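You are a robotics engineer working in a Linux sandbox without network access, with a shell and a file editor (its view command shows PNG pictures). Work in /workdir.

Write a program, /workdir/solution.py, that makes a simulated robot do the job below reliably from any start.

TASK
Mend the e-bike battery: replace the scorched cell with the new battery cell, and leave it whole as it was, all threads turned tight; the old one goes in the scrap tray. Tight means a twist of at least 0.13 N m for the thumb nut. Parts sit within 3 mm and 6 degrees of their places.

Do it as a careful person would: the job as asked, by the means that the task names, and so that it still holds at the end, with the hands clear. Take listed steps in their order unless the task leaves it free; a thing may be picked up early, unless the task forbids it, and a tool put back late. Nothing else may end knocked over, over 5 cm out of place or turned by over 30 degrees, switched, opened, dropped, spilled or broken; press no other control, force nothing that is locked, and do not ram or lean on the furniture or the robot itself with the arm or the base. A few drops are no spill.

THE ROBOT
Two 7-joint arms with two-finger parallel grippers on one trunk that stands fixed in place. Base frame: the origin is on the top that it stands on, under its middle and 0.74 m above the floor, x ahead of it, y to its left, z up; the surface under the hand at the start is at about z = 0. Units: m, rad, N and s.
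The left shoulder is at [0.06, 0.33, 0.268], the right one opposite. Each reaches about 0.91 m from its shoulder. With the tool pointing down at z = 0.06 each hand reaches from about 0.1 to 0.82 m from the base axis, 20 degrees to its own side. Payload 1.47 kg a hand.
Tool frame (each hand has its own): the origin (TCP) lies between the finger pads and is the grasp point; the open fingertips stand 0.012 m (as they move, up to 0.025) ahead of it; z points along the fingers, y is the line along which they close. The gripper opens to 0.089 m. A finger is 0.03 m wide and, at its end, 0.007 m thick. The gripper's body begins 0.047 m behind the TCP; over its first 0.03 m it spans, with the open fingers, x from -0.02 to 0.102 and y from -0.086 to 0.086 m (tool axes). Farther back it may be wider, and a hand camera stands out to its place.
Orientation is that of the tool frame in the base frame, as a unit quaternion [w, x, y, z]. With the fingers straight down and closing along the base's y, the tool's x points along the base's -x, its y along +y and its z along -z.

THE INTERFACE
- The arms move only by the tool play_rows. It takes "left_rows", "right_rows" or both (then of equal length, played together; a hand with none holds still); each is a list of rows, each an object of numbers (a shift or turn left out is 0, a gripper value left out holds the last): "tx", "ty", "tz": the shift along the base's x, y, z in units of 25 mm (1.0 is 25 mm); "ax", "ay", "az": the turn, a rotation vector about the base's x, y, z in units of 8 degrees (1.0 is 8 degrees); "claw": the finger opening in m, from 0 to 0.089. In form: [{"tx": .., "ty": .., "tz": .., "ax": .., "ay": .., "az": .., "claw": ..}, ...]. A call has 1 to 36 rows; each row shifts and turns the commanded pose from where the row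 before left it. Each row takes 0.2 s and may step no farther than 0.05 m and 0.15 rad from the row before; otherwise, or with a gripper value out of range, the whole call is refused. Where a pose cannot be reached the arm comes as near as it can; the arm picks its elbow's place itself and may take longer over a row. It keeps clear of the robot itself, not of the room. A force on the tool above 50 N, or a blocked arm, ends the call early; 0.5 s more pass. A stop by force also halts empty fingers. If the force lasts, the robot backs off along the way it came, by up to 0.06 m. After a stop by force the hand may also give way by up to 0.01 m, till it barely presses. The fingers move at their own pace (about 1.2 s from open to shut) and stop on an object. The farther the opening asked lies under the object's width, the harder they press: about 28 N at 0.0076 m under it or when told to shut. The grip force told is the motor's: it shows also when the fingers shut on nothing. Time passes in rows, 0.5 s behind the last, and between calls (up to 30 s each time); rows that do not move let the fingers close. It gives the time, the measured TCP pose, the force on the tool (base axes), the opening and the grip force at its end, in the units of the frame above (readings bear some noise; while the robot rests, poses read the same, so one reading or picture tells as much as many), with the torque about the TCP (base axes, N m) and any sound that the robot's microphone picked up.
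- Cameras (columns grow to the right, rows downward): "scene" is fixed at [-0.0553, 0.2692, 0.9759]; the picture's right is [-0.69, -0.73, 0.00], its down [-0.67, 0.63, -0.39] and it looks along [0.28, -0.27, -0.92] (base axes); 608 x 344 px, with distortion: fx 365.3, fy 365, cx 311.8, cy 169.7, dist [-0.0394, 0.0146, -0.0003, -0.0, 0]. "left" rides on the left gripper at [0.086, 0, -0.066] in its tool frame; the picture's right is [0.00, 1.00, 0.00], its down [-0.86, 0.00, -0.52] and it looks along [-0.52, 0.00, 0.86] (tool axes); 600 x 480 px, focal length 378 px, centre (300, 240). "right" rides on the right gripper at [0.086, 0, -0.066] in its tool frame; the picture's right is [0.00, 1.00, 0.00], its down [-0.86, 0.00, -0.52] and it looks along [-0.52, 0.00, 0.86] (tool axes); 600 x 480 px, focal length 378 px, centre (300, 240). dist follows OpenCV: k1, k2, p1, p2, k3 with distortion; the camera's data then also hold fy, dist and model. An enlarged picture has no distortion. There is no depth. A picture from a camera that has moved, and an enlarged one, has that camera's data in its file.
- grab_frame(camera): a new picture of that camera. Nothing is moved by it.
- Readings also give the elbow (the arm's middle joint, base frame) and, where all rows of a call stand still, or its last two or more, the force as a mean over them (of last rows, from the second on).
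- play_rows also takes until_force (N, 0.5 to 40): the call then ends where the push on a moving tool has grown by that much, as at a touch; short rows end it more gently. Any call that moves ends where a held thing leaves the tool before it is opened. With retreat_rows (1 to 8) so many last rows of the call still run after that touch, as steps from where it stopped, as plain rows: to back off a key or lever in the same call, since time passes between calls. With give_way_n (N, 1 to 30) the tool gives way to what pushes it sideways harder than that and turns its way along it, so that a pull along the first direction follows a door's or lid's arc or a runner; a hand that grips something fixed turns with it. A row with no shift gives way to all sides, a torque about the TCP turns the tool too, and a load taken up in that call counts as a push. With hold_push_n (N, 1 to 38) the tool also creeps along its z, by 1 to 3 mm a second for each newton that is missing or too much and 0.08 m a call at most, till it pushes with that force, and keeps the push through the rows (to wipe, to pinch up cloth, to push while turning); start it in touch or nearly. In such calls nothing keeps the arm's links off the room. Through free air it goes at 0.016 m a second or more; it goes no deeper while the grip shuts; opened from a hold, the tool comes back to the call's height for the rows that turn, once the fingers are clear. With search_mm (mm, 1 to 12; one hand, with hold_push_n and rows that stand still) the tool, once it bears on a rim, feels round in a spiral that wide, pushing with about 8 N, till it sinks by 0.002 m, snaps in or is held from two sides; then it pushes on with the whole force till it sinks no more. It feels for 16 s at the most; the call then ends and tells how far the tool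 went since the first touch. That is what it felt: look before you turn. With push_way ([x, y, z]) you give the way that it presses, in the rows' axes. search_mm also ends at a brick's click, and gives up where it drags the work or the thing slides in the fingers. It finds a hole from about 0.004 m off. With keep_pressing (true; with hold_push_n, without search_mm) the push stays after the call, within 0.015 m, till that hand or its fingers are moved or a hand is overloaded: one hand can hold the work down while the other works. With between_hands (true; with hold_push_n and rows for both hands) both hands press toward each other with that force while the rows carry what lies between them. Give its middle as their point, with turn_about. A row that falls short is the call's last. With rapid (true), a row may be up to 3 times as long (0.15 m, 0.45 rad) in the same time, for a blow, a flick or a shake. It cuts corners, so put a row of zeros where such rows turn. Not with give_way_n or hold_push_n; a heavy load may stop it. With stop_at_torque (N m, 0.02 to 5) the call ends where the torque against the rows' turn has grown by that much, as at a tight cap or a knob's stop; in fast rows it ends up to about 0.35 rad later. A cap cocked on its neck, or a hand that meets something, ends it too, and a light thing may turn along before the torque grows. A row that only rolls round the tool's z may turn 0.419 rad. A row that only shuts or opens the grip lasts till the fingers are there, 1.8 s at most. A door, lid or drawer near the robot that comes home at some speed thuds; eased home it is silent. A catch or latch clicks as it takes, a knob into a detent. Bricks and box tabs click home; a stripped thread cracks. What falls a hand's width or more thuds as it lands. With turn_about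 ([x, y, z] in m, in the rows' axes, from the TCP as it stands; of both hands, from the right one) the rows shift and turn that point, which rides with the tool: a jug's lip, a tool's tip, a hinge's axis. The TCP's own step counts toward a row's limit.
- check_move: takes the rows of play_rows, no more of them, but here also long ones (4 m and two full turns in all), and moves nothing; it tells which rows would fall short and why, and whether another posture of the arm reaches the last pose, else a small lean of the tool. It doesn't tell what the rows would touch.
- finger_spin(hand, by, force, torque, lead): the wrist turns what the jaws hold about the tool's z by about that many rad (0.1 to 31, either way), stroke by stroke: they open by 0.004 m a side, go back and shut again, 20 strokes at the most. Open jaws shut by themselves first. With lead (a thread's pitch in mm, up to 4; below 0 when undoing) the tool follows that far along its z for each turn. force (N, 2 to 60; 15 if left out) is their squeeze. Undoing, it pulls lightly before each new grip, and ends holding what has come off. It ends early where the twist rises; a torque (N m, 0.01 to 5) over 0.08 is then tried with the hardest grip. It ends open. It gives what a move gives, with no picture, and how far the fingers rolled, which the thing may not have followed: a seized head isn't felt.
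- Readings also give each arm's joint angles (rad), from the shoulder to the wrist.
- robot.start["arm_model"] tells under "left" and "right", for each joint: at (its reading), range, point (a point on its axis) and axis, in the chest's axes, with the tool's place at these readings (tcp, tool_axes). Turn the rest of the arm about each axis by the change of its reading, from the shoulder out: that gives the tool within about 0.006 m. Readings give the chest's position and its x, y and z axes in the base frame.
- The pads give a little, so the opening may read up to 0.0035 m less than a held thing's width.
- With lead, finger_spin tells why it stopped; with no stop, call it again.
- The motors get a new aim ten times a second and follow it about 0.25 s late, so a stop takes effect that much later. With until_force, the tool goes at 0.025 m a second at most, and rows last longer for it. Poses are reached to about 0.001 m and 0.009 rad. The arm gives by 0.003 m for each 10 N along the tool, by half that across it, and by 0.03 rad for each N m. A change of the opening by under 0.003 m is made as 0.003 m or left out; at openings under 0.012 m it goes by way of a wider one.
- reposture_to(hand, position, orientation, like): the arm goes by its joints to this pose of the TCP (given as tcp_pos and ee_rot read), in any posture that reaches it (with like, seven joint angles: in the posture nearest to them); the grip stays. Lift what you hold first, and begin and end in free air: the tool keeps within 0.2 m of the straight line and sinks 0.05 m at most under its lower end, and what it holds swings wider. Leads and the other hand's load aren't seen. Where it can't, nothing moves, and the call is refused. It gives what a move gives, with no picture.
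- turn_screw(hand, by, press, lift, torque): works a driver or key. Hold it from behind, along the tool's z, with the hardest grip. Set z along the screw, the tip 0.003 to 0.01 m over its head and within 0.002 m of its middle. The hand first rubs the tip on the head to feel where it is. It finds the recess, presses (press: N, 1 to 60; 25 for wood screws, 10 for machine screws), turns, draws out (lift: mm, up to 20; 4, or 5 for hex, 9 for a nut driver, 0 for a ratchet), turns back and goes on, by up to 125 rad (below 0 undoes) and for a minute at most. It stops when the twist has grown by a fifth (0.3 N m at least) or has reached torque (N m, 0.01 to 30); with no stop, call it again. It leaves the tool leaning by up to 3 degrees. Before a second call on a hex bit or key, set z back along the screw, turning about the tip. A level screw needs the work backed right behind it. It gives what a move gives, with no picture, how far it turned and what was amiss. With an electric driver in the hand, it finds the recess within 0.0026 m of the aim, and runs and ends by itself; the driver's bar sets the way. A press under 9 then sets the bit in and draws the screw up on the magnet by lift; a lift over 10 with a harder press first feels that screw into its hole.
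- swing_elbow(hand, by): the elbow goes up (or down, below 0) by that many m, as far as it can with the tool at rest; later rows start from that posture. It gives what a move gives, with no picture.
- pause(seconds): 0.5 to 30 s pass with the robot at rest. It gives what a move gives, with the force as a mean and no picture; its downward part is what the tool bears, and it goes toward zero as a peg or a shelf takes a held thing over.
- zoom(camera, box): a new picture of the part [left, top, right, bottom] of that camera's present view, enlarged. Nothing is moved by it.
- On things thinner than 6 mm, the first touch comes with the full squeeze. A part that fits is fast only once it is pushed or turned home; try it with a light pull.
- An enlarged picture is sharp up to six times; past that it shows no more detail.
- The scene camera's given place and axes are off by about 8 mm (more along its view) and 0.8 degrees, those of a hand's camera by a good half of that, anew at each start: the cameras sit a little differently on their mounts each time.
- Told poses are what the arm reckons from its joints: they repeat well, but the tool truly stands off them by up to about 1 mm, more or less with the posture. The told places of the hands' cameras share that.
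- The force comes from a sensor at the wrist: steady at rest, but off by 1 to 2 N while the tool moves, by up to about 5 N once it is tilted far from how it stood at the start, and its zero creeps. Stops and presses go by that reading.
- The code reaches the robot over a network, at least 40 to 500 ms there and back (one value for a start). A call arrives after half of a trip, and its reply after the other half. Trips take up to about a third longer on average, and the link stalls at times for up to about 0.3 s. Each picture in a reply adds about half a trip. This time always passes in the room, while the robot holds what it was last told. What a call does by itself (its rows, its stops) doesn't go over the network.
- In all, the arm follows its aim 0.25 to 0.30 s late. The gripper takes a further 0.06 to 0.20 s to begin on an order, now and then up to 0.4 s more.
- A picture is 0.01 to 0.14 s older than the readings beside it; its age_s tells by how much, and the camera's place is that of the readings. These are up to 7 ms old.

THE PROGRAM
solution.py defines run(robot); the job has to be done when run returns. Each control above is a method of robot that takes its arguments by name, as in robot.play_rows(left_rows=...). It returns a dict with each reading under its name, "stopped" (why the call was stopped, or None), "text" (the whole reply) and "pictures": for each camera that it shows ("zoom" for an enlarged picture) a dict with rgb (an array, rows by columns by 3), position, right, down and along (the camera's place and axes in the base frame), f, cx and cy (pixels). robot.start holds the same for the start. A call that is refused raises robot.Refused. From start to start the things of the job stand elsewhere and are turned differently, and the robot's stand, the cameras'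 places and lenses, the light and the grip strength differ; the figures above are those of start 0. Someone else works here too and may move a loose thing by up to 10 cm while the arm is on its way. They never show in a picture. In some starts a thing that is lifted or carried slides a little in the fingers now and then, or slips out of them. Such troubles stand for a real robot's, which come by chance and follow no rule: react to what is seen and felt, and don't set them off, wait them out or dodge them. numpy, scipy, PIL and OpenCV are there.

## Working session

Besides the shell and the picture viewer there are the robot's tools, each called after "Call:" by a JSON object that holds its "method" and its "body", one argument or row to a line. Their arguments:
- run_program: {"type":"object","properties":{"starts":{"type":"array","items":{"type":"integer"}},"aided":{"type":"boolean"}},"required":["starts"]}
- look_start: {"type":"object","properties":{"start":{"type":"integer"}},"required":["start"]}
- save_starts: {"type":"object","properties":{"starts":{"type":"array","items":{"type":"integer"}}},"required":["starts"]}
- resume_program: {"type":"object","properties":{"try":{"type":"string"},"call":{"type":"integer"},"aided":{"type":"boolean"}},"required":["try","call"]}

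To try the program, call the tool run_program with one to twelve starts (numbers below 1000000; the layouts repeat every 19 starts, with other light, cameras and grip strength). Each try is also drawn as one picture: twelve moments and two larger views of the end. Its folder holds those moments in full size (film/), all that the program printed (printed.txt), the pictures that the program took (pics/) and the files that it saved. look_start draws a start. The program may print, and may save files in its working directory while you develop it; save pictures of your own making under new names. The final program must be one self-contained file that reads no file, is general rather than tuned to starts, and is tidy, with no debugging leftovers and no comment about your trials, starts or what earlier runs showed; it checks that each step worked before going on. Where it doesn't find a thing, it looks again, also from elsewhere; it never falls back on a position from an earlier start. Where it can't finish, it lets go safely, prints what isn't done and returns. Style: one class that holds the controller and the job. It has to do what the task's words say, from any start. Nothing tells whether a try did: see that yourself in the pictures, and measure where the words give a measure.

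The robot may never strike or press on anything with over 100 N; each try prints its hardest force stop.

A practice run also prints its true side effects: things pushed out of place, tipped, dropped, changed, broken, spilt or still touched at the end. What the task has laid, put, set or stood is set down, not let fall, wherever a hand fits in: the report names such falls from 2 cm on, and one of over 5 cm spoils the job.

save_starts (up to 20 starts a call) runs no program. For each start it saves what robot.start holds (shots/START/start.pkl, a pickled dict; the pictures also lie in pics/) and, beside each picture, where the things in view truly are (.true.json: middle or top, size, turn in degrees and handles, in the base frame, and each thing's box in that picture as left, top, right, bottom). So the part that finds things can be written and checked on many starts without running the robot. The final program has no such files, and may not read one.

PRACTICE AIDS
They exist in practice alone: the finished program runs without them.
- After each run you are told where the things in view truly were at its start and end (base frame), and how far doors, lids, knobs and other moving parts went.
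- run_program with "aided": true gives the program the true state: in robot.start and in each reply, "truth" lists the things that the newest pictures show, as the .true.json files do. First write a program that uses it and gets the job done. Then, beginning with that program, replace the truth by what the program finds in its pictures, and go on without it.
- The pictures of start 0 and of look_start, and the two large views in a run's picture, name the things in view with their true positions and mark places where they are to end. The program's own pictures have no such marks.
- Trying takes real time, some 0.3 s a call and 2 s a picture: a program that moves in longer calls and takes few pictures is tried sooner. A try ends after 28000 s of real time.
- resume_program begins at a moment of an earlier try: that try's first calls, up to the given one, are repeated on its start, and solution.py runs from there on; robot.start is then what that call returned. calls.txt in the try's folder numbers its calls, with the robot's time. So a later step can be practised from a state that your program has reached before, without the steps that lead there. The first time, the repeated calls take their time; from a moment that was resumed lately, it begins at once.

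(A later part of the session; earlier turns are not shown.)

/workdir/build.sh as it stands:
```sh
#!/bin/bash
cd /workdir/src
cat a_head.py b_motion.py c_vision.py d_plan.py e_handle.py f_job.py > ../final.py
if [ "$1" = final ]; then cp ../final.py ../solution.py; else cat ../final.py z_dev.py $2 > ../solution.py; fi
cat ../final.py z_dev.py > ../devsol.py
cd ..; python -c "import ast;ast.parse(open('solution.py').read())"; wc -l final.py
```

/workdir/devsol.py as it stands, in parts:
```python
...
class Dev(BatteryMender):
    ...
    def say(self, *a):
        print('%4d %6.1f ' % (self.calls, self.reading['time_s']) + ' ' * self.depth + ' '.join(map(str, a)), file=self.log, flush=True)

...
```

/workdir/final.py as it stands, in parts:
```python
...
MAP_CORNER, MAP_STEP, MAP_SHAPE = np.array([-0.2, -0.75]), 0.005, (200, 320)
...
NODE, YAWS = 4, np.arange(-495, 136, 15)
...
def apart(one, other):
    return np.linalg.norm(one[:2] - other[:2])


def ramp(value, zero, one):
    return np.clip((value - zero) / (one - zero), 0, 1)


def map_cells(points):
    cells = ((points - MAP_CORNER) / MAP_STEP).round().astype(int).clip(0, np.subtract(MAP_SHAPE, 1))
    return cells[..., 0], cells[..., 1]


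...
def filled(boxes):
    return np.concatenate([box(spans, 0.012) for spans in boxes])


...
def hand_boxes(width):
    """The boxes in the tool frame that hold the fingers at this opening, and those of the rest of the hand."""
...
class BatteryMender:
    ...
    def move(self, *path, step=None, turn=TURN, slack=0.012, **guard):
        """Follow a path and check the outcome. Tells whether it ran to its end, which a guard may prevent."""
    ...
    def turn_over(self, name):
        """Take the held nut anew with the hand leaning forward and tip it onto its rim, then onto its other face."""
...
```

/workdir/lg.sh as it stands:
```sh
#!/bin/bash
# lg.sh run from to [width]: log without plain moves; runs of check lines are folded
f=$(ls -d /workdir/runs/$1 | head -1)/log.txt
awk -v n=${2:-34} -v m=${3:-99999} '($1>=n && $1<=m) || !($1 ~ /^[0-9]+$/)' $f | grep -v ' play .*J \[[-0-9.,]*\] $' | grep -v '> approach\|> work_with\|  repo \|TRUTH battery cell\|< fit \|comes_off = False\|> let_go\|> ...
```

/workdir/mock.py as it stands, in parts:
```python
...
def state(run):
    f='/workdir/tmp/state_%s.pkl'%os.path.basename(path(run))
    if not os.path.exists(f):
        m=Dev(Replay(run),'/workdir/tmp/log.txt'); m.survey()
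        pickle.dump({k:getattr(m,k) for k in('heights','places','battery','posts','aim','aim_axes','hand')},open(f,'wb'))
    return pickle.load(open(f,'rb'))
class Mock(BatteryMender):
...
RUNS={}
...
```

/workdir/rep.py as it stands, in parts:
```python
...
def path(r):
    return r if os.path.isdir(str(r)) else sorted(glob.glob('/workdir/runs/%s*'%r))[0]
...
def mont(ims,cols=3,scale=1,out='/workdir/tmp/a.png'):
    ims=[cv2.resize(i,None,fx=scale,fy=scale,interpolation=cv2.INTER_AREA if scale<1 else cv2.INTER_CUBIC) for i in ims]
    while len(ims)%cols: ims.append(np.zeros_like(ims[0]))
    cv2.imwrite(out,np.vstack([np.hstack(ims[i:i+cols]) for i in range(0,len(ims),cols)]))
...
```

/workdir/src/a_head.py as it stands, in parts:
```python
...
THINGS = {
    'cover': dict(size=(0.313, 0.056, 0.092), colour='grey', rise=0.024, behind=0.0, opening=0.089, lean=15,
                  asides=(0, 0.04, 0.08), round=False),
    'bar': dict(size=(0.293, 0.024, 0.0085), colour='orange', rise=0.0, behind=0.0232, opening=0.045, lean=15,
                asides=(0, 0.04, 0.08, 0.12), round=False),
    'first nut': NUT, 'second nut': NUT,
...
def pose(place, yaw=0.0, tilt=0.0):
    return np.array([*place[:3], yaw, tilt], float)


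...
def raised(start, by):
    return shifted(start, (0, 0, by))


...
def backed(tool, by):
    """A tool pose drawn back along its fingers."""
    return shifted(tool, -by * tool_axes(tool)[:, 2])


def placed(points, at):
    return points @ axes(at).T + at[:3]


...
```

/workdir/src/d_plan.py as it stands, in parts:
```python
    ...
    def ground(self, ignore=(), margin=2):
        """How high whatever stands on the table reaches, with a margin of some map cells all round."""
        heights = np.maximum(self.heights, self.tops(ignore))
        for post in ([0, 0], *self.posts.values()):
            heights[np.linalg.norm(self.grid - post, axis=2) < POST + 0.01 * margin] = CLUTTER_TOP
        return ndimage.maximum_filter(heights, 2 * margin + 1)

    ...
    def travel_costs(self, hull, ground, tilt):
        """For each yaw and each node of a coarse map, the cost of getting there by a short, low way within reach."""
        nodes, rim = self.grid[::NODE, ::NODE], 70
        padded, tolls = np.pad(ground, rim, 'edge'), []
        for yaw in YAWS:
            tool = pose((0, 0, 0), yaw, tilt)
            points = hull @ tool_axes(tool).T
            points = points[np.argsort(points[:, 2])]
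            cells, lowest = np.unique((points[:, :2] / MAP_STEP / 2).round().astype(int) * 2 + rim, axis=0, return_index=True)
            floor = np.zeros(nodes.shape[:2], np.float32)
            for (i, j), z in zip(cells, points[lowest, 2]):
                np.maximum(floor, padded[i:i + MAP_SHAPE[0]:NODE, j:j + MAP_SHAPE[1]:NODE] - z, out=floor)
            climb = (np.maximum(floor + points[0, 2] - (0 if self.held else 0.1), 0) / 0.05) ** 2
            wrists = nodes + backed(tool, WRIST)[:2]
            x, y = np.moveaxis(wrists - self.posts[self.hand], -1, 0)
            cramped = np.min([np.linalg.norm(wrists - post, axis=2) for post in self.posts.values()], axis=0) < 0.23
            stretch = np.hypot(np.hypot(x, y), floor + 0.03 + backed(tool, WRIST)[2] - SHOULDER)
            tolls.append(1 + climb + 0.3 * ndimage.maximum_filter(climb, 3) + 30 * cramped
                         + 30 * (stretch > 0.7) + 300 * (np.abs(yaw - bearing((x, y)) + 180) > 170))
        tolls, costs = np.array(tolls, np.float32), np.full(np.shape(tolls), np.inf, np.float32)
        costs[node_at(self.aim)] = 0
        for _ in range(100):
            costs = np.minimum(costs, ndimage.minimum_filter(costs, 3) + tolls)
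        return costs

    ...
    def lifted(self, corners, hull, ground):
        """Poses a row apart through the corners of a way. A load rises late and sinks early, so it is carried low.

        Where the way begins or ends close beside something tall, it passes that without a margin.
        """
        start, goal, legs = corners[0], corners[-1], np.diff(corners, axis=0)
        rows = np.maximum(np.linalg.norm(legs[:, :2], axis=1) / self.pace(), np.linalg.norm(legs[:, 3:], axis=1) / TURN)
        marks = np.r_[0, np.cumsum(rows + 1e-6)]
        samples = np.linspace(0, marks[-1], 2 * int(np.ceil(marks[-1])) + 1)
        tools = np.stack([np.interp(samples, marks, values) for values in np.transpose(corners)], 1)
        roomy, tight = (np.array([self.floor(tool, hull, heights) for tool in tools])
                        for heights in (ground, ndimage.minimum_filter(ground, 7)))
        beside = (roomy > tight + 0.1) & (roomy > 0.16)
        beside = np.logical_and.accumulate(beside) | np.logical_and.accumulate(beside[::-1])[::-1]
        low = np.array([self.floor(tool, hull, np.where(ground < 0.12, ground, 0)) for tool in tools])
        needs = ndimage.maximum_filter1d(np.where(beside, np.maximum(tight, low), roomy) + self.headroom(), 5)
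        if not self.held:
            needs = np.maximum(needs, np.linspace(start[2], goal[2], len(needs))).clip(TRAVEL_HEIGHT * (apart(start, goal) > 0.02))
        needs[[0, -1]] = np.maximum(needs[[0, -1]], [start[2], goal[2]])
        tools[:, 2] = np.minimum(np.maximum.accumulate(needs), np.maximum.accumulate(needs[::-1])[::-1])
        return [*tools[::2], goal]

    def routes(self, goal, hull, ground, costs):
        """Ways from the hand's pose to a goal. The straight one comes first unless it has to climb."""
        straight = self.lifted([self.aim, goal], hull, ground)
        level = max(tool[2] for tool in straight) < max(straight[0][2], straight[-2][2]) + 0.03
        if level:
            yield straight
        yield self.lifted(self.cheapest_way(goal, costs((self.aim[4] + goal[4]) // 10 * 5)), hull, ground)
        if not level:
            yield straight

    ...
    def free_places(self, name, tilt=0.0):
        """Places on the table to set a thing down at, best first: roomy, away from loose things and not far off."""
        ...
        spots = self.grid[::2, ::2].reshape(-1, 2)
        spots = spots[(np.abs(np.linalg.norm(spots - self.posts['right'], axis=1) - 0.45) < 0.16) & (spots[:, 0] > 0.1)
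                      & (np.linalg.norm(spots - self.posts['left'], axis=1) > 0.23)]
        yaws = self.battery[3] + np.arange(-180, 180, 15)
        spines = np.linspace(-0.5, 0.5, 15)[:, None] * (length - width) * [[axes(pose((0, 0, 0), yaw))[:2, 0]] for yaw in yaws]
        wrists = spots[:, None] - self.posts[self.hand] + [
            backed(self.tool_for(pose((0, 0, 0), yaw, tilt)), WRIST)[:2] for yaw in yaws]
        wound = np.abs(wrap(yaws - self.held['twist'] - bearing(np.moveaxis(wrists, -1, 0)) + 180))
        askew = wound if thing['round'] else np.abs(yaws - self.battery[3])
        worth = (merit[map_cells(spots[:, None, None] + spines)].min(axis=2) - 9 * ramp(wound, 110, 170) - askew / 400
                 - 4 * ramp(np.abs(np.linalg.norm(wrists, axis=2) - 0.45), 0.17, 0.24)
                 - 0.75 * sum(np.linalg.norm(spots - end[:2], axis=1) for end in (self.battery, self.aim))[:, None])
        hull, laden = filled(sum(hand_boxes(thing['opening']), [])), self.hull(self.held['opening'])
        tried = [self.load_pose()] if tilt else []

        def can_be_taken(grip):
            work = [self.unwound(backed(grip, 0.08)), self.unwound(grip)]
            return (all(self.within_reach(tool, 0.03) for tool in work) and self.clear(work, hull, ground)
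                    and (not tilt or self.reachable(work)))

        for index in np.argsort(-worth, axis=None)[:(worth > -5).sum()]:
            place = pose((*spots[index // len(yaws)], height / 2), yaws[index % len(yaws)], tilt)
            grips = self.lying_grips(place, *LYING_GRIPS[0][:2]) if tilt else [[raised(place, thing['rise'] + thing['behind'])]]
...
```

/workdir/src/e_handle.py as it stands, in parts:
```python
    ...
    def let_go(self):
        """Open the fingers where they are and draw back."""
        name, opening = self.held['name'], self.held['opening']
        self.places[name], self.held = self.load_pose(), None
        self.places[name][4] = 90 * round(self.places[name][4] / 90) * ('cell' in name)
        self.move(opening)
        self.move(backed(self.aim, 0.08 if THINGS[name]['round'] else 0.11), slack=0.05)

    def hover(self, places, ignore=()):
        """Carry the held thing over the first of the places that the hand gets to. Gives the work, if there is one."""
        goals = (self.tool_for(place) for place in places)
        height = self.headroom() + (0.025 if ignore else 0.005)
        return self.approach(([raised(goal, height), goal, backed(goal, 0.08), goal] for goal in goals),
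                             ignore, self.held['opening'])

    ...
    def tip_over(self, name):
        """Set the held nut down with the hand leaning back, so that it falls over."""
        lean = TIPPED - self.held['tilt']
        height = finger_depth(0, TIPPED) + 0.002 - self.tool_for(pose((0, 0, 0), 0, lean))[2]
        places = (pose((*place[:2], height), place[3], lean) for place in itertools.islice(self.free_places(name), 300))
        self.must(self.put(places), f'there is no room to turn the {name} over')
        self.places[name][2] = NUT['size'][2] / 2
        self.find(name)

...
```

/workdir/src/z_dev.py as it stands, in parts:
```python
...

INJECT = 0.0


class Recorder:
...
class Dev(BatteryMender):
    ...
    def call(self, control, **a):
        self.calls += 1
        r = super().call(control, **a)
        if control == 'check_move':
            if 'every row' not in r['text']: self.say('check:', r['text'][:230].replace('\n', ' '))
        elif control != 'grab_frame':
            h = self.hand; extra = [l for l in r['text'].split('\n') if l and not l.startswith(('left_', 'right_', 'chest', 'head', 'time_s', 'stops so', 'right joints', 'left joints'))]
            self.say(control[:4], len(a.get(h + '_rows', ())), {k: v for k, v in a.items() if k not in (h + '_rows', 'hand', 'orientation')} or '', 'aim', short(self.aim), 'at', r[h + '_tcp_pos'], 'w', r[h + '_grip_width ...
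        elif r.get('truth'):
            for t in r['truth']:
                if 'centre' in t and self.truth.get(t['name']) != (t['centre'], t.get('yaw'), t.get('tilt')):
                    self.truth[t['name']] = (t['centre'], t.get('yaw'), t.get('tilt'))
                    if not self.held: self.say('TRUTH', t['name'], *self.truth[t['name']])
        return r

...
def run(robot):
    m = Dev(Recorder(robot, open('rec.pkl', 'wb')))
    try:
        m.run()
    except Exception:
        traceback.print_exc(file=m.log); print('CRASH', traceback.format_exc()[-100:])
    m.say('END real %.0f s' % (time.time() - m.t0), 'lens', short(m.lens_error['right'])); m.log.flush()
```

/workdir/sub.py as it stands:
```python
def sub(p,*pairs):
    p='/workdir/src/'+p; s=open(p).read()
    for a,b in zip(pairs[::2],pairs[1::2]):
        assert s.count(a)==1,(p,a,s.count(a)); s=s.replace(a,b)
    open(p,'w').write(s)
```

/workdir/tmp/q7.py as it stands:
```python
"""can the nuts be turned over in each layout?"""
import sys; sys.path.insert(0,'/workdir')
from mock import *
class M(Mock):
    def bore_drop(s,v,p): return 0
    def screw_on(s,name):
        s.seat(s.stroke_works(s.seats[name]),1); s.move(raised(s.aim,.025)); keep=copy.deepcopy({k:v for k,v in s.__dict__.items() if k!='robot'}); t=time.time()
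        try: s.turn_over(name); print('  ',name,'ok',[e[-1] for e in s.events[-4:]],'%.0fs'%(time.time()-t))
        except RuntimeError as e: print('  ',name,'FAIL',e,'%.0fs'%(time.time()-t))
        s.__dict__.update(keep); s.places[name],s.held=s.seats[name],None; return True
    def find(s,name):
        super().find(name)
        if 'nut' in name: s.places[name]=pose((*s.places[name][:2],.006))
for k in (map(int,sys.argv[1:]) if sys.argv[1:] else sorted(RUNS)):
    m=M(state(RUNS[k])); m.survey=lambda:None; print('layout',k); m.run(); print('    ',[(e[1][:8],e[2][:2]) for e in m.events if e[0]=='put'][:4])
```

View /workdir/tmp/a.png

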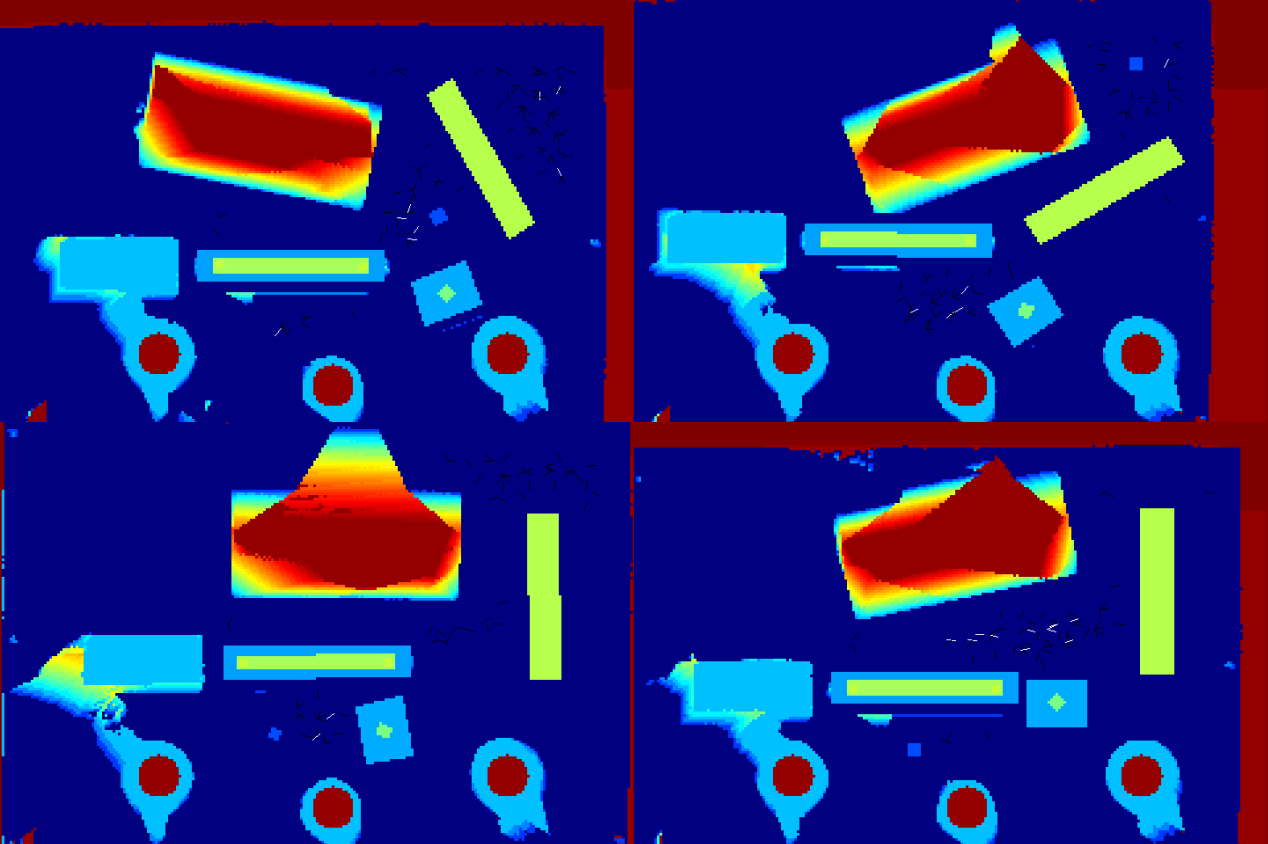

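```bash
cd /workdir && cat > tmp/e26.py <<'E'
from sub import sub
sub('a_head.py','''def placed(points, at):''','''def withdrawn(tool, by):
    """A tool pose drawn back from a thing that it has let go; a hand that leans far back goes straight up."""
    return raised(tool, by) if tool[4] > 40 else backed(tool, by)


def placed(points, at):''')
sub('e_handle.py',"self.move(backed(self.aim, 0.08 if THINGS","self.move(withdrawn(self.aim, 0.08 if THINGS",
"goal, backed(goal, 0.08), goal]","goal, withdrawn(goal, 0.08), goal]",
'''        places = (pose((*place[:2], height), place[3], lean) for place in itertools.islice(self.free_places(name), 300))
''','''        places = (pose((*place[:2], height), place[3] + off, lean)
                  for place in itertools.islice(self.free_places(name), 200) for off in (0, 15, -15))
''')
E
PYTHONPATH=. python tmp/e26.py && ./build.sh; (python tmp/q7.py 0 1 2 3 4 5 6 7 8 > tmp/o1.txt &  python tmp/q7.py 9 10 11 12 13 14 15 16 17 18 > tmp/o2.txt; wait); cat tmp/o1.txt tmp/o2.txt | grep -v "mended\|cover" | sed 's/\.0\b//g' | cut -c1-170
```

```text
1498 final.py
layout 0
   second nut ok [[0.32, 0.22, 0.031, -70.301, -25], [0.116, 0.077, 0.03, -75.327, 47], [0.11, 0.1, 0.027, -75.327, 0], [0.114, 0.085, 0.03, -75.327, 47]] 0s
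   first nut ok [[0.32, -0.2, 0.031, -153.435, -25], [0.307, -0.154, 0.03, -195.327, 47], [0.33, -0.16, 0.027, -195.327, 0], [0.315, -0.166, 0.03, -195.327, 47]] 1s
layout 1
   second nut ok [[0.39, 0.18, 0.031, -77.905, -25], [0.39, 0.076, 0.03, -90.066, 47], [0.39, 0.1, 0.027, -90.066, 0], [0.386, 0.125, 0.03, -105.066, 47]] 0s
   first nut ok [[0.14, 0.11, 0.031, -100.305, -25], [0.14, 0.086, 0.03, -90.066, 47], [0.14, 0.11, 0.027, -90.066, 0], [0.14, 0.094, 0.03, -90.066, 47]] 0s
layout 2
   second nut ok [[0.16, 0.01, 0.031, -106.39, -25], [0.36, -0.204, 0.03, -89.496, 47], [0.36, -0.18, 0.027, -89.496, 0], [0.346, -0.235, 0.03, -104.496, 47]] 1s
   first nut ok [[0.16, 0.12, 0.031, -102.529, -25], [0.154, 0.097, 0.03, -104.496, 47], [0.16, 0.12, 0.027, -104.496, 0], [0.156, 0.105, 0.03, -104.496, 47]] 0s
layout 3
   second nut ok [[0.14, 0.11, 0.031, -100.305, -25], [0.14, 0.086, 0.03, -90.311, 47], [0.14, 0.11, 0.027, -90.311, 0], [0.14, 0.094, 0.03, -90.311, 47]] 0s
   first nut ok [[0.14, 0.11, 0.031, -100.305, -25], [0.14, 0.086, 0.03, -90.311, 47], [0.14, 0.11, 0.027, -90.311, 0], [0.14, 0.094, 0.03, -90.311, 47]] 0s
layout 4
   second nut ok [[0.11, 0.09, 0.031, -96.789, -25], [0.116, 0.067, 0.03, -74.996, 47], [0.11, 0.09, 0.027, -74.996, 0], [0.114, 0.075, 0.03, -74.996, 47]] 1s
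   first nut ok [[0.21, -0.08, 0.031, -120.964, -25], [0.222, -0.101, 0.03, -59.996, 47], [0.21, -0.08, 0.027, -59.996, 0], [0.218, -0.094, 0.03, -59.996, 47]] 1s
layout 5
   second nut ok [[0.14, 0.11, 0.031, -100.305, -25], [0.14, 0.086, 0.03, -90.102, 47], [0.14, 0.11, 0.027, -90.102, 0], [0.14, 0.094, 0.03, -90.102, 47]] 0s
   first nut ok [[0.14, 0.11, 0.031, -100.305, -25], [0.14, 0.086, 0.03, -90.102, 47], [0.14, 0.11, 0.027, -90.102, 0], [0.14, 0.094, 0.03, -90.102, 47]] 0s
layout 6
   second nut ok [[0.34, 0.21, 0.031, -267.408, -25], [0.307, -0.087, 0.03, -46.051, 47], [0.29, -0.07, 0.027, -46.051, 0], [0.336, 0.195, 0.03, -106.051, 47]] 2s
   first nut ok [[0.34, 0.21, 0.031, -267.408, -25], [0.307, -0.123, 0.03, -196.051, 47], [0.33, -0.13, 0.027, -196.051, 0], [0.287, -0.152, 0.03, -211.051, 47]] 2s
layout 7
   second nut ok [[0.51, -0.08, 0.031, -255.945, -25], [0.498, -0.111, 0.03, -120.201, 47], [0.51, -0.09, 0.027, -120.201, 0], [0.499, -0.101, 0.03, -135.201, 47]] 1s
   first nut ok [[0.28, 0.05, 0.031, -105.069, -25], [0.498, -0.101, 0.03, -120.201, 47], [0.51, -0.08, 0.027, -120.201, 0], [0.499, -0.091, 0.03, -135.201, 47]] 1s
layout 8
   second nut ok [[0.44, -0.37, 0.031, -186.009, -25], [0.443, -0.353, 0.03, -225.062, 47], [0.46, -0.37, 0.027, -225.062, 0], [0.445, -0.374, 0.03, -165.062, 47]] 1s
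   first nut ok [[0.44, -0.37, 0.031, -186.009, -25], [0.486, -0.37, 0.03, -180.062, 47], [0.51, -0.37, 0.027, -180.062, 0], [0.494, -0.37, 0.03, -180.062, 47]] 1s
layout 9
   second nut ok [[0.14, 0.11, 0.031, -100.305, -25], [0.14, 0.086, 0.03, -90.221, 47], [0.14, 0.11, 0.027, -90.221, 0], [0.14, 0.094, 0.03, -90.221, 47]] 0s
   first nut ok [[0.14, 0.11, 0.031, -100.305, -25], [0.14, 0.086, 0.03, -90.221, 47], [0.14, 0.11, 0.027, -90.221, 0], [0.14, 0.094, 0.03, -90.221, 47]] 0s
layout 10
   second nut ok [[0.17, 0.03, 0.031, -106.991, -25], [0.18, 0.046, 0.03, -89.707, 47], [0.18, 0.07, 0.027, -89.707, 0], [0.316, -0.215, 0.03, -104.707, 47]] 2s
   first nut ok [[0.14, 0.11, 0.031, -100.305, -25], [0.14, 0.086, 0.03, -89.707, 47], [0.14, 0.11, 0.027, -89.707, 0], [0.14, 0.094, 0.03, -89.707, 47]] 0s
layout 11
   second nut ok [[0.28, -0.04, 0.031, -112.185, -25], [0.28, -0.064, 0.03, -89.924, 47], [0.28, -0.04, 0.027, -89.924, 0], [0.284, -0.055, 0.03, -74.924, 47]] 0s
   first nut ok [[0.28, -0.04, 0.031, -112.185, -25], [0.28, -0.064, 0.03, -89.924, 47], [0.28, -0.04, 0.027, -89.924, 0], [0.284, -0.055, 0.03, -74.924, 47]] 0s
layout 12
   second nut ok [[0.35, -0.31, 0.031, -176.055, -25], [0.338, -0.289, 0.03, -241.349, 47], [0.35, -0.31, 0.027, -241.349, 0], [0.339, -0.299, 0.03, -226.349, 47]] 2s
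   first nut ok [[0.3, -0.11, 0.031, -122.49, -25], [0.299, -0.134, 0.03, -91.349, 47], [0.3, -0.11, 0.027, -91.349, 0], [0.3, -0.126, 0.03, -91.349, 47]] 1s
layout 13
   second nut ok [[0.33, 0.06, 0.031, -94.695, -25], [0.33, 0.056, 0.03, -90.505, 47], [0.33, 0.08, 0.027, -90.505, 0], [0.326, 0.045, 0.03, -105.505, 47]] 0s
   first nut ok [[0.35, -0.05, 0.031, -106.005, -25], [0.489, -0.262, 0.03, -150.505, 47], [0.51, -0.25, 0.027, -150.505, 0], [0.496, -0.258, 0.03, -150.505, 47]] 1s
layout 14
   second nut ok [[0.14, 0.11, 0.031, -100.305, -25], [0.14, 0.086, 0.03, -90.263, 47], [0.14, 0.11, 0.027, -90.263, 0], [0.14, 0.094, 0.03, -90.263, 47]] 0s
   first nut ok [[0.16, -0.05, 0.031, -109.654, -25], [0.14, 0.086, 0.03, -90.263, 47], [0.14, 0.11, 0.027, -90.263, 0], [0.14, 0.094, 0.03, -90.263, 47]] 0s
layout 15
   second nut ok [[0.33, -0.04, 0.031, -102.955, -25], [0.324, -0.073, 0.03, -105.091, 47], [0.33, -0.05, 0.027, -105.091, 0], [0.326, -0.055, 0.03, -105.091, 47]] 1s
   first nut ok [[0.33, -0.04, 0.031, -102.955, -25], [0.324, -0.073, 0.03, -105.091, 47], [0.33, -0.05, 0.027, -105.091, 0], [0.326, -0.055, 0.03, -105.091, 47]] 0s
layout 16
   second nut ok [[0.17, 0.12, 0.031, -103.736, -25], [0.164, 0.097, 0.03, -105.311, 47], [0.17, 0.12, 0.027, -105.311, 0], [0.166, 0.105, 0.03, -105.311, 47]] 1s
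   first nut ok [[0.17, 0.12, 0.031, -103.736, -25], [0.164, 0.097, 0.03, -105.311, 47], [0.17, 0.12, 0.027, -105.311, 0], [0.166, 0.105, 0.03, -105.311, 47]] 0s
layout 17
   second nut ok [[0.14, 0.11, 0.031, -100.305, -25], [0.139, 0.086, 0.03, -91.518, 47], [0.14, 0.11, 0.027, -91.518, 0], [0.14, 0.094, 0.03, -91.518, 47]] 0s
   first nut ok [[0.35, -0.32, 0.031, -178.025, -25], [0.337, -0.341, 0.03, -121.518, 47], [0.35, -0.32, 0.027, -121.518, 0], [0.342, -0.333, 0.03, -121.518, 47]] 0s
layout 18
   second nut ok [[0.29, 0.19, 0.031, -113.86, -25], [0.278, 0.211, 0.03, -239.829, 47], [0.29, 0.19, 0.027, -239.829, 0], [0.286, 0.175, 0.03, -104.829, 47]] 1s
   first nut ok [[0.29, 0.14, 0.031, -116.075, -25], [0.284, 0.097, 0.03, -104.829, 47], [0.29, 0.12, 0.027, -104.829, 0], [0.286, 0.125, 0.03, -104.829, 47]] 0s
```

```bash
cd /workdir && ./lg.sh 046_start252 49 66 200 | head -14; ./lg.sh 046_start252 335 420 200 | head -40; python tmp/v6.py 2>/dev/null; cat tmp/v6.py | head -20
```

```text
 49 80.2 INJECT cover 8 of 17
 51 84.8 < approach RAISED the cover slipped out of the fingers
 51 84.8 < put RAISED the cover slipped out of the fingers
 51 84.8 < put_aside RAISED the cover slipped out of the fingers
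 51 84.8 < take_off RAISED the cover slipped out of the fingers
 51 84.8 > recover
 54 87.3 < spot cover [<view 54>] [0.2037 0.1168 0.1561 -90.6485 0.163] 0.3 = [[0.1635 0.1632 0.046 -87.5814 0.], 0.5882] (5.7s)
 54 87.3 > take_off cover
 54 87.3 > take_off first nut
 54 87.3 > unscrew first nut
 57 97.8 < approach = [[0.2738 0.044 0.1445 -29.7489 0.], [0.2738 0.044 0.1145 -29.7489 0.], [0.2738 0.044 0.1145 -209.7489 0.], [0.2738 0.044 0.1445 -209.7489 0.]] 
 66 106.7 TRUTH contact rail [0.275, 0.18, 0.083] -90.0 0
 66 106.7 TRUTH thumb nut [0.275, 0.043, 0.094] -90.0 0
 66 106.7 TRUTH battery cover [0.147, 0.113, 0.028] -88.0 90
 335 742.5 < approach = [[0.22 0.02 0.36 -114.5672 0.]] 
 336 742.5 < spot cover [<view 333>, <view 336>] [0.1635 0.1632 0.046 -87.5814 0.] 0.3 = [[0.1658 0.1281 0.046 -87.9978 0.], 0.4683] (6.0s)
 338 752.1 < approach = [[0.32 0.08 0.36 -122.3807 50.]] 
 339 752.1 TRUTH thumb nut [0.275, 0.317, 0.094] 47.0 0
 339 752.1 TRUTH thumb nut [0.275, 0.043, 0.094] 21.0 0
 339 752.1 < spot cover [<view 336>, <view 339>] [0.1635 0.1632 0.046 -87.5814 0.] 0.8 = [[0.1642 0.1283 0.046 -86.7091 0.], 0.4909] (29.2s)
 341 784.1 < approach = [[0.4 0.05 0.36 -131.8202 25.]] 
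 342 784.1 < spot cover [<view 339>, <view 342>] [0.1635 0.1632 0.046 -87.5814 0.] 0.8 = [[0.1656 0.1187 0.046 -88.0093 0.], 0.5684] (30.5s)
 344 817.2 < approach = [[0.27 -0.12 0.36 -135. 0.]] 
 345 817.2 < spot cover [<view 342>, <view 345>] [0.1635 0.1632 0.046 -87.5814 0.] 0.8 = [[0.1666 0.1134 0.046 -87.9698 0.], 0.5089] (29.7s)
 347 850.3 < approach = [[0.42 -0.15 0.36 -153.4349 45.]] 
 348 850.3 < spot cover [<view 345>, <view 348>] [0.1635 0.1632 0.046 -87.5814 0.] 0.8 = [[0.1846 0.1101 0.0986 -89.5081 1.8688], 0.7801] (27.6s)
 356 887.6 < approach = [[0.1856 -0.0007 0.2325 -89.5081 0.], [0.1846 0.1093 0.2325 -89.5081 0.], [0.1846 0.1093 0.1225 -89.5081 0.], [0.1846 0.1093 0.1445 -89.5081 0.], [0.1846 0.1093 0.1545 -89.5081
 357 887.6 < spot cover [<view 357>] [0.1846 0.1101 0.0986 -89.5081 1.8688] 0.14 = [[0.1087 0.1265 0.046 -65.7592 0.], 0.25] (2.3s)
 359 893.3 < approach = [[0.17 0.08 0.36 -105.0184 45.]] 
 360 893.3 < spot cover [<view 360>] [0.1846 0.1101 0.0986 -89.5081 1.8688] 0.3 = [[0.1649 0.1 0.046 -88.6821 0.], 0.5263] (7.5s)
 362 904.2 < approach = [[0.22 0.02 0.36 -114.5672 0.]] 
 363 904.2 < spot cover [<view 360>, <view 363>] [0.1846 0.1101 0.0986 -89.5081 1.8688] 0.3 = [[0.1649 0.1283 0.046 -87.8709 0.], 0.4696] (9.1s)
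 365 916.3 < approach = [[0.3 0.17 0.36 -115.641 25.]] 
 366 916.3 TRUTH thumb nut [0.275, 0.317, 0.094] 47.0 0
 366 916.3 TRUTH thumb nut [0.275, 0.043, 0.094] 21.0 0
 366 916.3 < spot cover [<view 363>, <view 366>] [0.1846 0.1101 0.0986 -89.5081 1.8688] 0.3 = [[0.1659 0.1281 0.046 -88.1009 0.], 0.4703] (9.5s)
 368 928.6 < approach = [[0.32 0.08 0.36 -122.3807 50.]] 
 369 928.6 TRUTH thumb nut [0.275, 0.317, 0.094] 47.0 0
 369 928.6 TRUTH thumb nut [0.275, 0.043, 0.094] 21.0 0
 369 928.6 < spot cover [<view 366>, <view 369>] [0.1846 0.1101 0.0986 -89.5081 1.8688] 0.8 = [[0.1656 0.1156 0.046 -88.7516 0.], 0.3971] (38.2s)
 371 961.4 < approach = [[0.4 0.05 0.36 -131.8202 25.]] 
 372 961.4 < spot cover [<view 369>, <view 372>] [0.1846 0.1101 0.0986 -89.5081 1.8688] 0.8 = [[0.1656 0.1178 0.046 -88.1267 0.], 0.5514] (38.3s)
 374 994.4 < approach = [[0.27 -0.12 0.36 -135. 0.]] 
 375 994.4 < spot cover [<view 372>, <view 375>] [0.1846 0.1101 0.0986 -89.5081 1.8688] 0.8 = [[0.1669 0.113 0.046 -88.1764 0.], 0.5416] (35.5s)
 377 1027.7 < approach = [[0.42 -0.15 0.36 -153.4349 45.]] 
 378 1027.7 < spot cover [<view 375>, <view 378>] [0.1846 0.1101 0.0986 -89.5081 1.8688] 0.8 = [[0.1846 0.1102 0.0984 -89.3381 1.539], 0.7747] (33.6s)
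 380 1061.9 < approach = [[0.1859 -0.0004 0.2323 -89.3381 0.], [0.1846 0.1096 0.2323 -89.3381 0.], [0.1846 0.1096 0.1223 -89.3381 0.], [0.1846 0.1096 0.1443 -89.3381 0.], [0.1846 0.1096 0.1543 -89.338
 385 1066.0 < approach = [[0.1859 -0.0004 0.2323 -89.3381 0.], [0.1846 0.1096 0.2323 -89.3381 0.], [0.1846 0.1096 0.1223 -89.3381 0.], [0.1846 0.1096 0.1443 -89.3381 0.], [0.1846 0.1096 0.1543 -89.338
 386 1066.0 < spot cover [<view 386>] [0.1846 0.1102 0.0984 -89.3381 1.539] 0.14 = [[0.1027 0.1248 0.046 -63.233 0.], 0.199] (2.3s)
 388 1071.6 < approach = [[0.17 0.08 0.36 -105.0184 45.]] 
 389 1071.6 < spot cover [<view 389>] [0.1846 0.1102 0.0984 -89.3381 1.539] 0.3 = [[0.1646 0.1001 0.046 -88.6227 0.], 0.5171] (7.0s)
 391 1082.1 < approach = [[0.22 0.02 0.36 -114.5672 0.]] 
 392 1082.1 < spot cover [<view 389>, <view 392>] [0.1846 0.1102 0.0984 -89.3381 1.539] 0.3 = [[0.1646 0.1282 0.046 -87.9006 0.], 0.4595] (8.3s)
 394 1093.3 < approach = [[0.3 0.17 0.36 -115.641 25.]] 
"""v6.py run:call ...: the first picture at or after a call"""
import sys; sys.path.insert(0,'/workdir')
from rep import *
ims=[]
for a in sys.argv[1:]:
    r,n=a.split(':'); n=int(n); it=records(r); next(it)
    for k,(name,arg,rep) in enumerate(it,1):
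        if k>=n and name=='grab_frame':
            im=rep['pictures'][arg['camera']]['rgb'][...,::-1].copy(); cv2.putText(im,'%s:%d'%(r[-3:],k),(5,24),0,.8,(0,255,255),2); ims.append(im); break
mont(ims,4,0.66)
```

```bash
cd /workdir && cat > tmp/e27.py <<'E'
from sub import sub
sub('d_plan.py','''        """For each yaw and each node of a coarse map, the cost of getting there by a short, low way within reach."""
        nodes, rim = self.grid[::NODE, ::NODE], 70
''','''        """For each yaw and each node of a coarse map, the cost of getting there by a short, low way within reach.

        A load is kept from the foot of tall things, where the hand could not pick it up if it fell.
        """
        nodes, rim = self.grid[::NODE, ::NODE], 70
        nook = ramp(ndimage.distance_transform_edt(ground < 0.12)[::NODE, ::NODE] * MAP_STEP, 0.11, 0.04) * bool(self.held)
''',"+ 0.3 * ndimage.maximum_filter(climb, 3) + 30 * cramped","+ 0.3 * ndimage.maximum_filter(climb, 3) + 4 * nook + 30 * cramped",
'''        """Ways from the hand's pose to a goal. The straight one comes first unless it has to climb."""
''','''        """Ways from the hand's pose to a goal. The straight one comes first, unless it climbs or a load could roll off."""
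''','''        level = max(tool[2] for tool in straight) < max(straight[0][2], straight[-2][2]) + 0.03
        if level:
''','''        rolls = self.held and THINGS[self.held['name']]['round'] and apart(self.aim, goal) > 0.06
        plain = not rolls and max(tool[2] for tool in straight) < max(straight[0][2], straight[-2][2]) + 0.03
        if plain:
''',"        if not level:\n","        if not plain:\n")
sub('z_dev.py',"        self.calls += 1\n","        self.calls += 1\n        if self.calls > LIMIT: raise MemoryError('too many calls')\n","INJECT = 0.0\n","INJECT = 0.0\nLIMIT = 1000\n")
E
PYTHONPATH=. python tmp/e27.py && ./build.sh; cat > tmp/q9.py <<'E'
import sys; sys.path.insert(0,'/workdir')
from mock import *
ims=[]
for k in map(int,sys.argv[1:]):
    m=Mock(state(RUNS[k])); m.survey=lambda:None; G=[]
    old=m.find_old_cell
    def f(): G.append(m.ground((),0)); old()
    m.find_old_cell=f; m.run()
    im=cv2.cvtColor((np.clip(G[0]/0.3,0,1)**.5*200).astype(np.uint8),cv2.COLOR_GRAY2BGR); im=cv2.resize(im,None,fx=3,fy=3,interpolation=cv2.INTER_NEAREST)
    C={'first nut':(0,255,255),'second nut':(255,128,0),'old cell':(0,0,255),'new cell':(0,255,0)}
    for (a,na),(b,nb) in zip(m.trail,m.trail[1:]):
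        if nb in C:
            p,q=[tuple(((t[:2]-MAP_CORNER)/MAP_STEP*3)[::-1].astype(int)) for t in(a,b)]; cv2.line(im,p,q,C[nb],3 if b[2]-(.045 if 'cell' in nb else 0)>.1 else 1)
    ims.append(im[::-1,::-1][90:500,180:780].copy())
mont(ims,3,.72)
E
python tmp/q9.py 0 1 3 4 5 8 9 11 14
```

```text
1503 final.py
The battery is mended.
The battery is mended.
The battery is mended.
The battery is mended.
The battery is mended.
The battery is mended.
The battery is mended.
The battery is mended.
The battery is mended.
```

View /workdir/tmp/a.png

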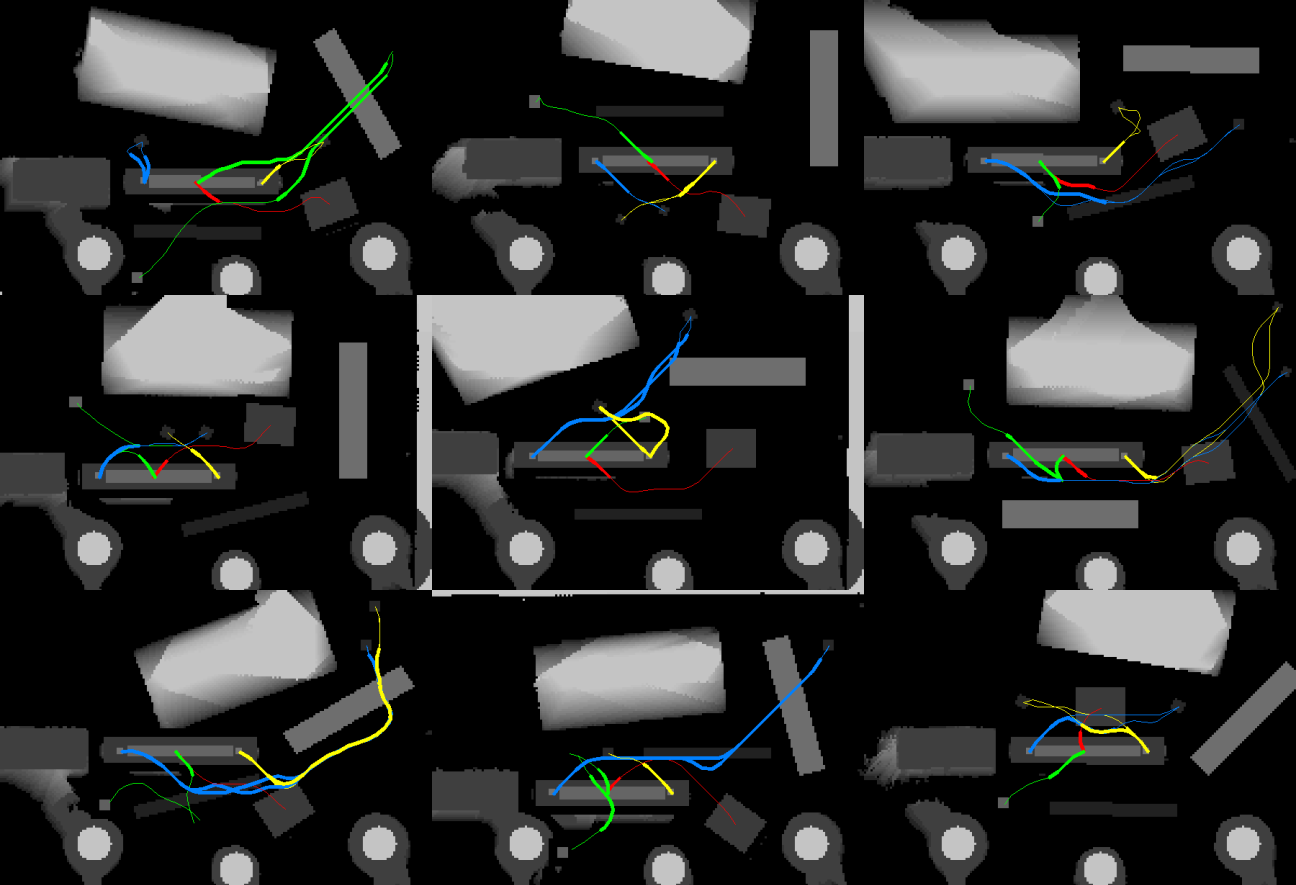

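```bash
cd /workdir && cat > tmp/e28.py <<'E'
from sub import sub
sub('d_plan.py','''        askew = wound if thing['round'] else np.abs(yaws - self.battery[3])
''','''        askew = wound if thing['round'] else np.abs(yaws - self.battery[3])
        hull, laden = filled(sum(hand_boxes(thing['opening']), [])), self.hull(self.held['opening'])
        way = np.linalg.norm(spots - self.aim[:2], axis=1)
        if thing['round']:
            costs = self.travel_costs(laden, ground, self.aim[4]).min(axis=0)[tuple(np.array(map_cells(spots)) // NODE)]
            way = np.minimum(costs - costs.min(), 60) * NODE * MAP_STEP
''','''                 - 0.75 * sum(np.linalg.norm(spots - end[:2], axis=1) for end in (self.battery, self.aim))[:, None])
        hull, laden = filled(sum(hand_boxes(thing['opening']), [])), self.hull(self.held['opening'])
''','''                 - 0.75 * (way + np.linalg.norm(spots - self.battery[:2], axis=1))[:, None])
''','''        tools[:, 2] = np.minimum(np.maximum.accumulate(needs), np.maximum.accumulate(needs[::-1])[::-1])
''','''        tools[:, 2] = np.minimum(np.maximum.accumulate(needs), np.maximum.accumulate(needs[::-1])[::-1])
        if self.held:
            tools[:, 2] = np.minimum(tools[:, 2], ndimage.grey_closing(needs, 11, mode='nearest'))
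''')
E
PYTHONPATH=. python tmp/e28.py && ./build.sh; python tmp/q9.py 0 1 3 4 5 8 9 11 14 | uniq -c
```

```text
1509 final.py
      9 The battery is mended.
```

View /workdir/tmp/a.png

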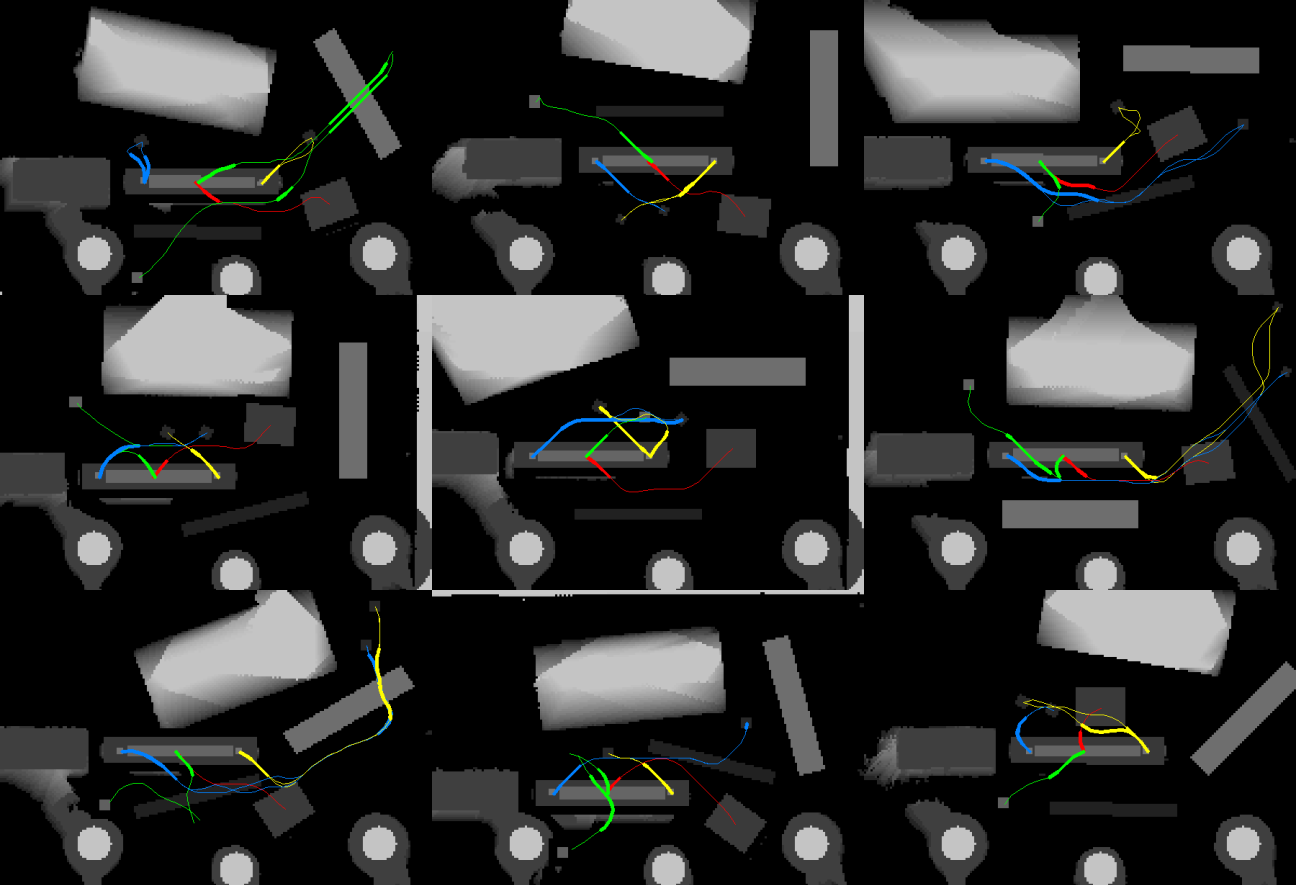

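```bash
cd /workdir && cat > src/y_flip.py <<'E'


_screw_on = Dev.screw_on


def flipping(self, name):
    done = self.__dict__.setdefault('flipped', set())
    if name not in done:
        done.add(name); self.say('FORCED FLIP'); self.turn_over(name); return False
    return _screw_on(self, name)


Dev.screw_on = flipping
E
./build.sh dev y_flip.py
```

```text
1509 final.py
```

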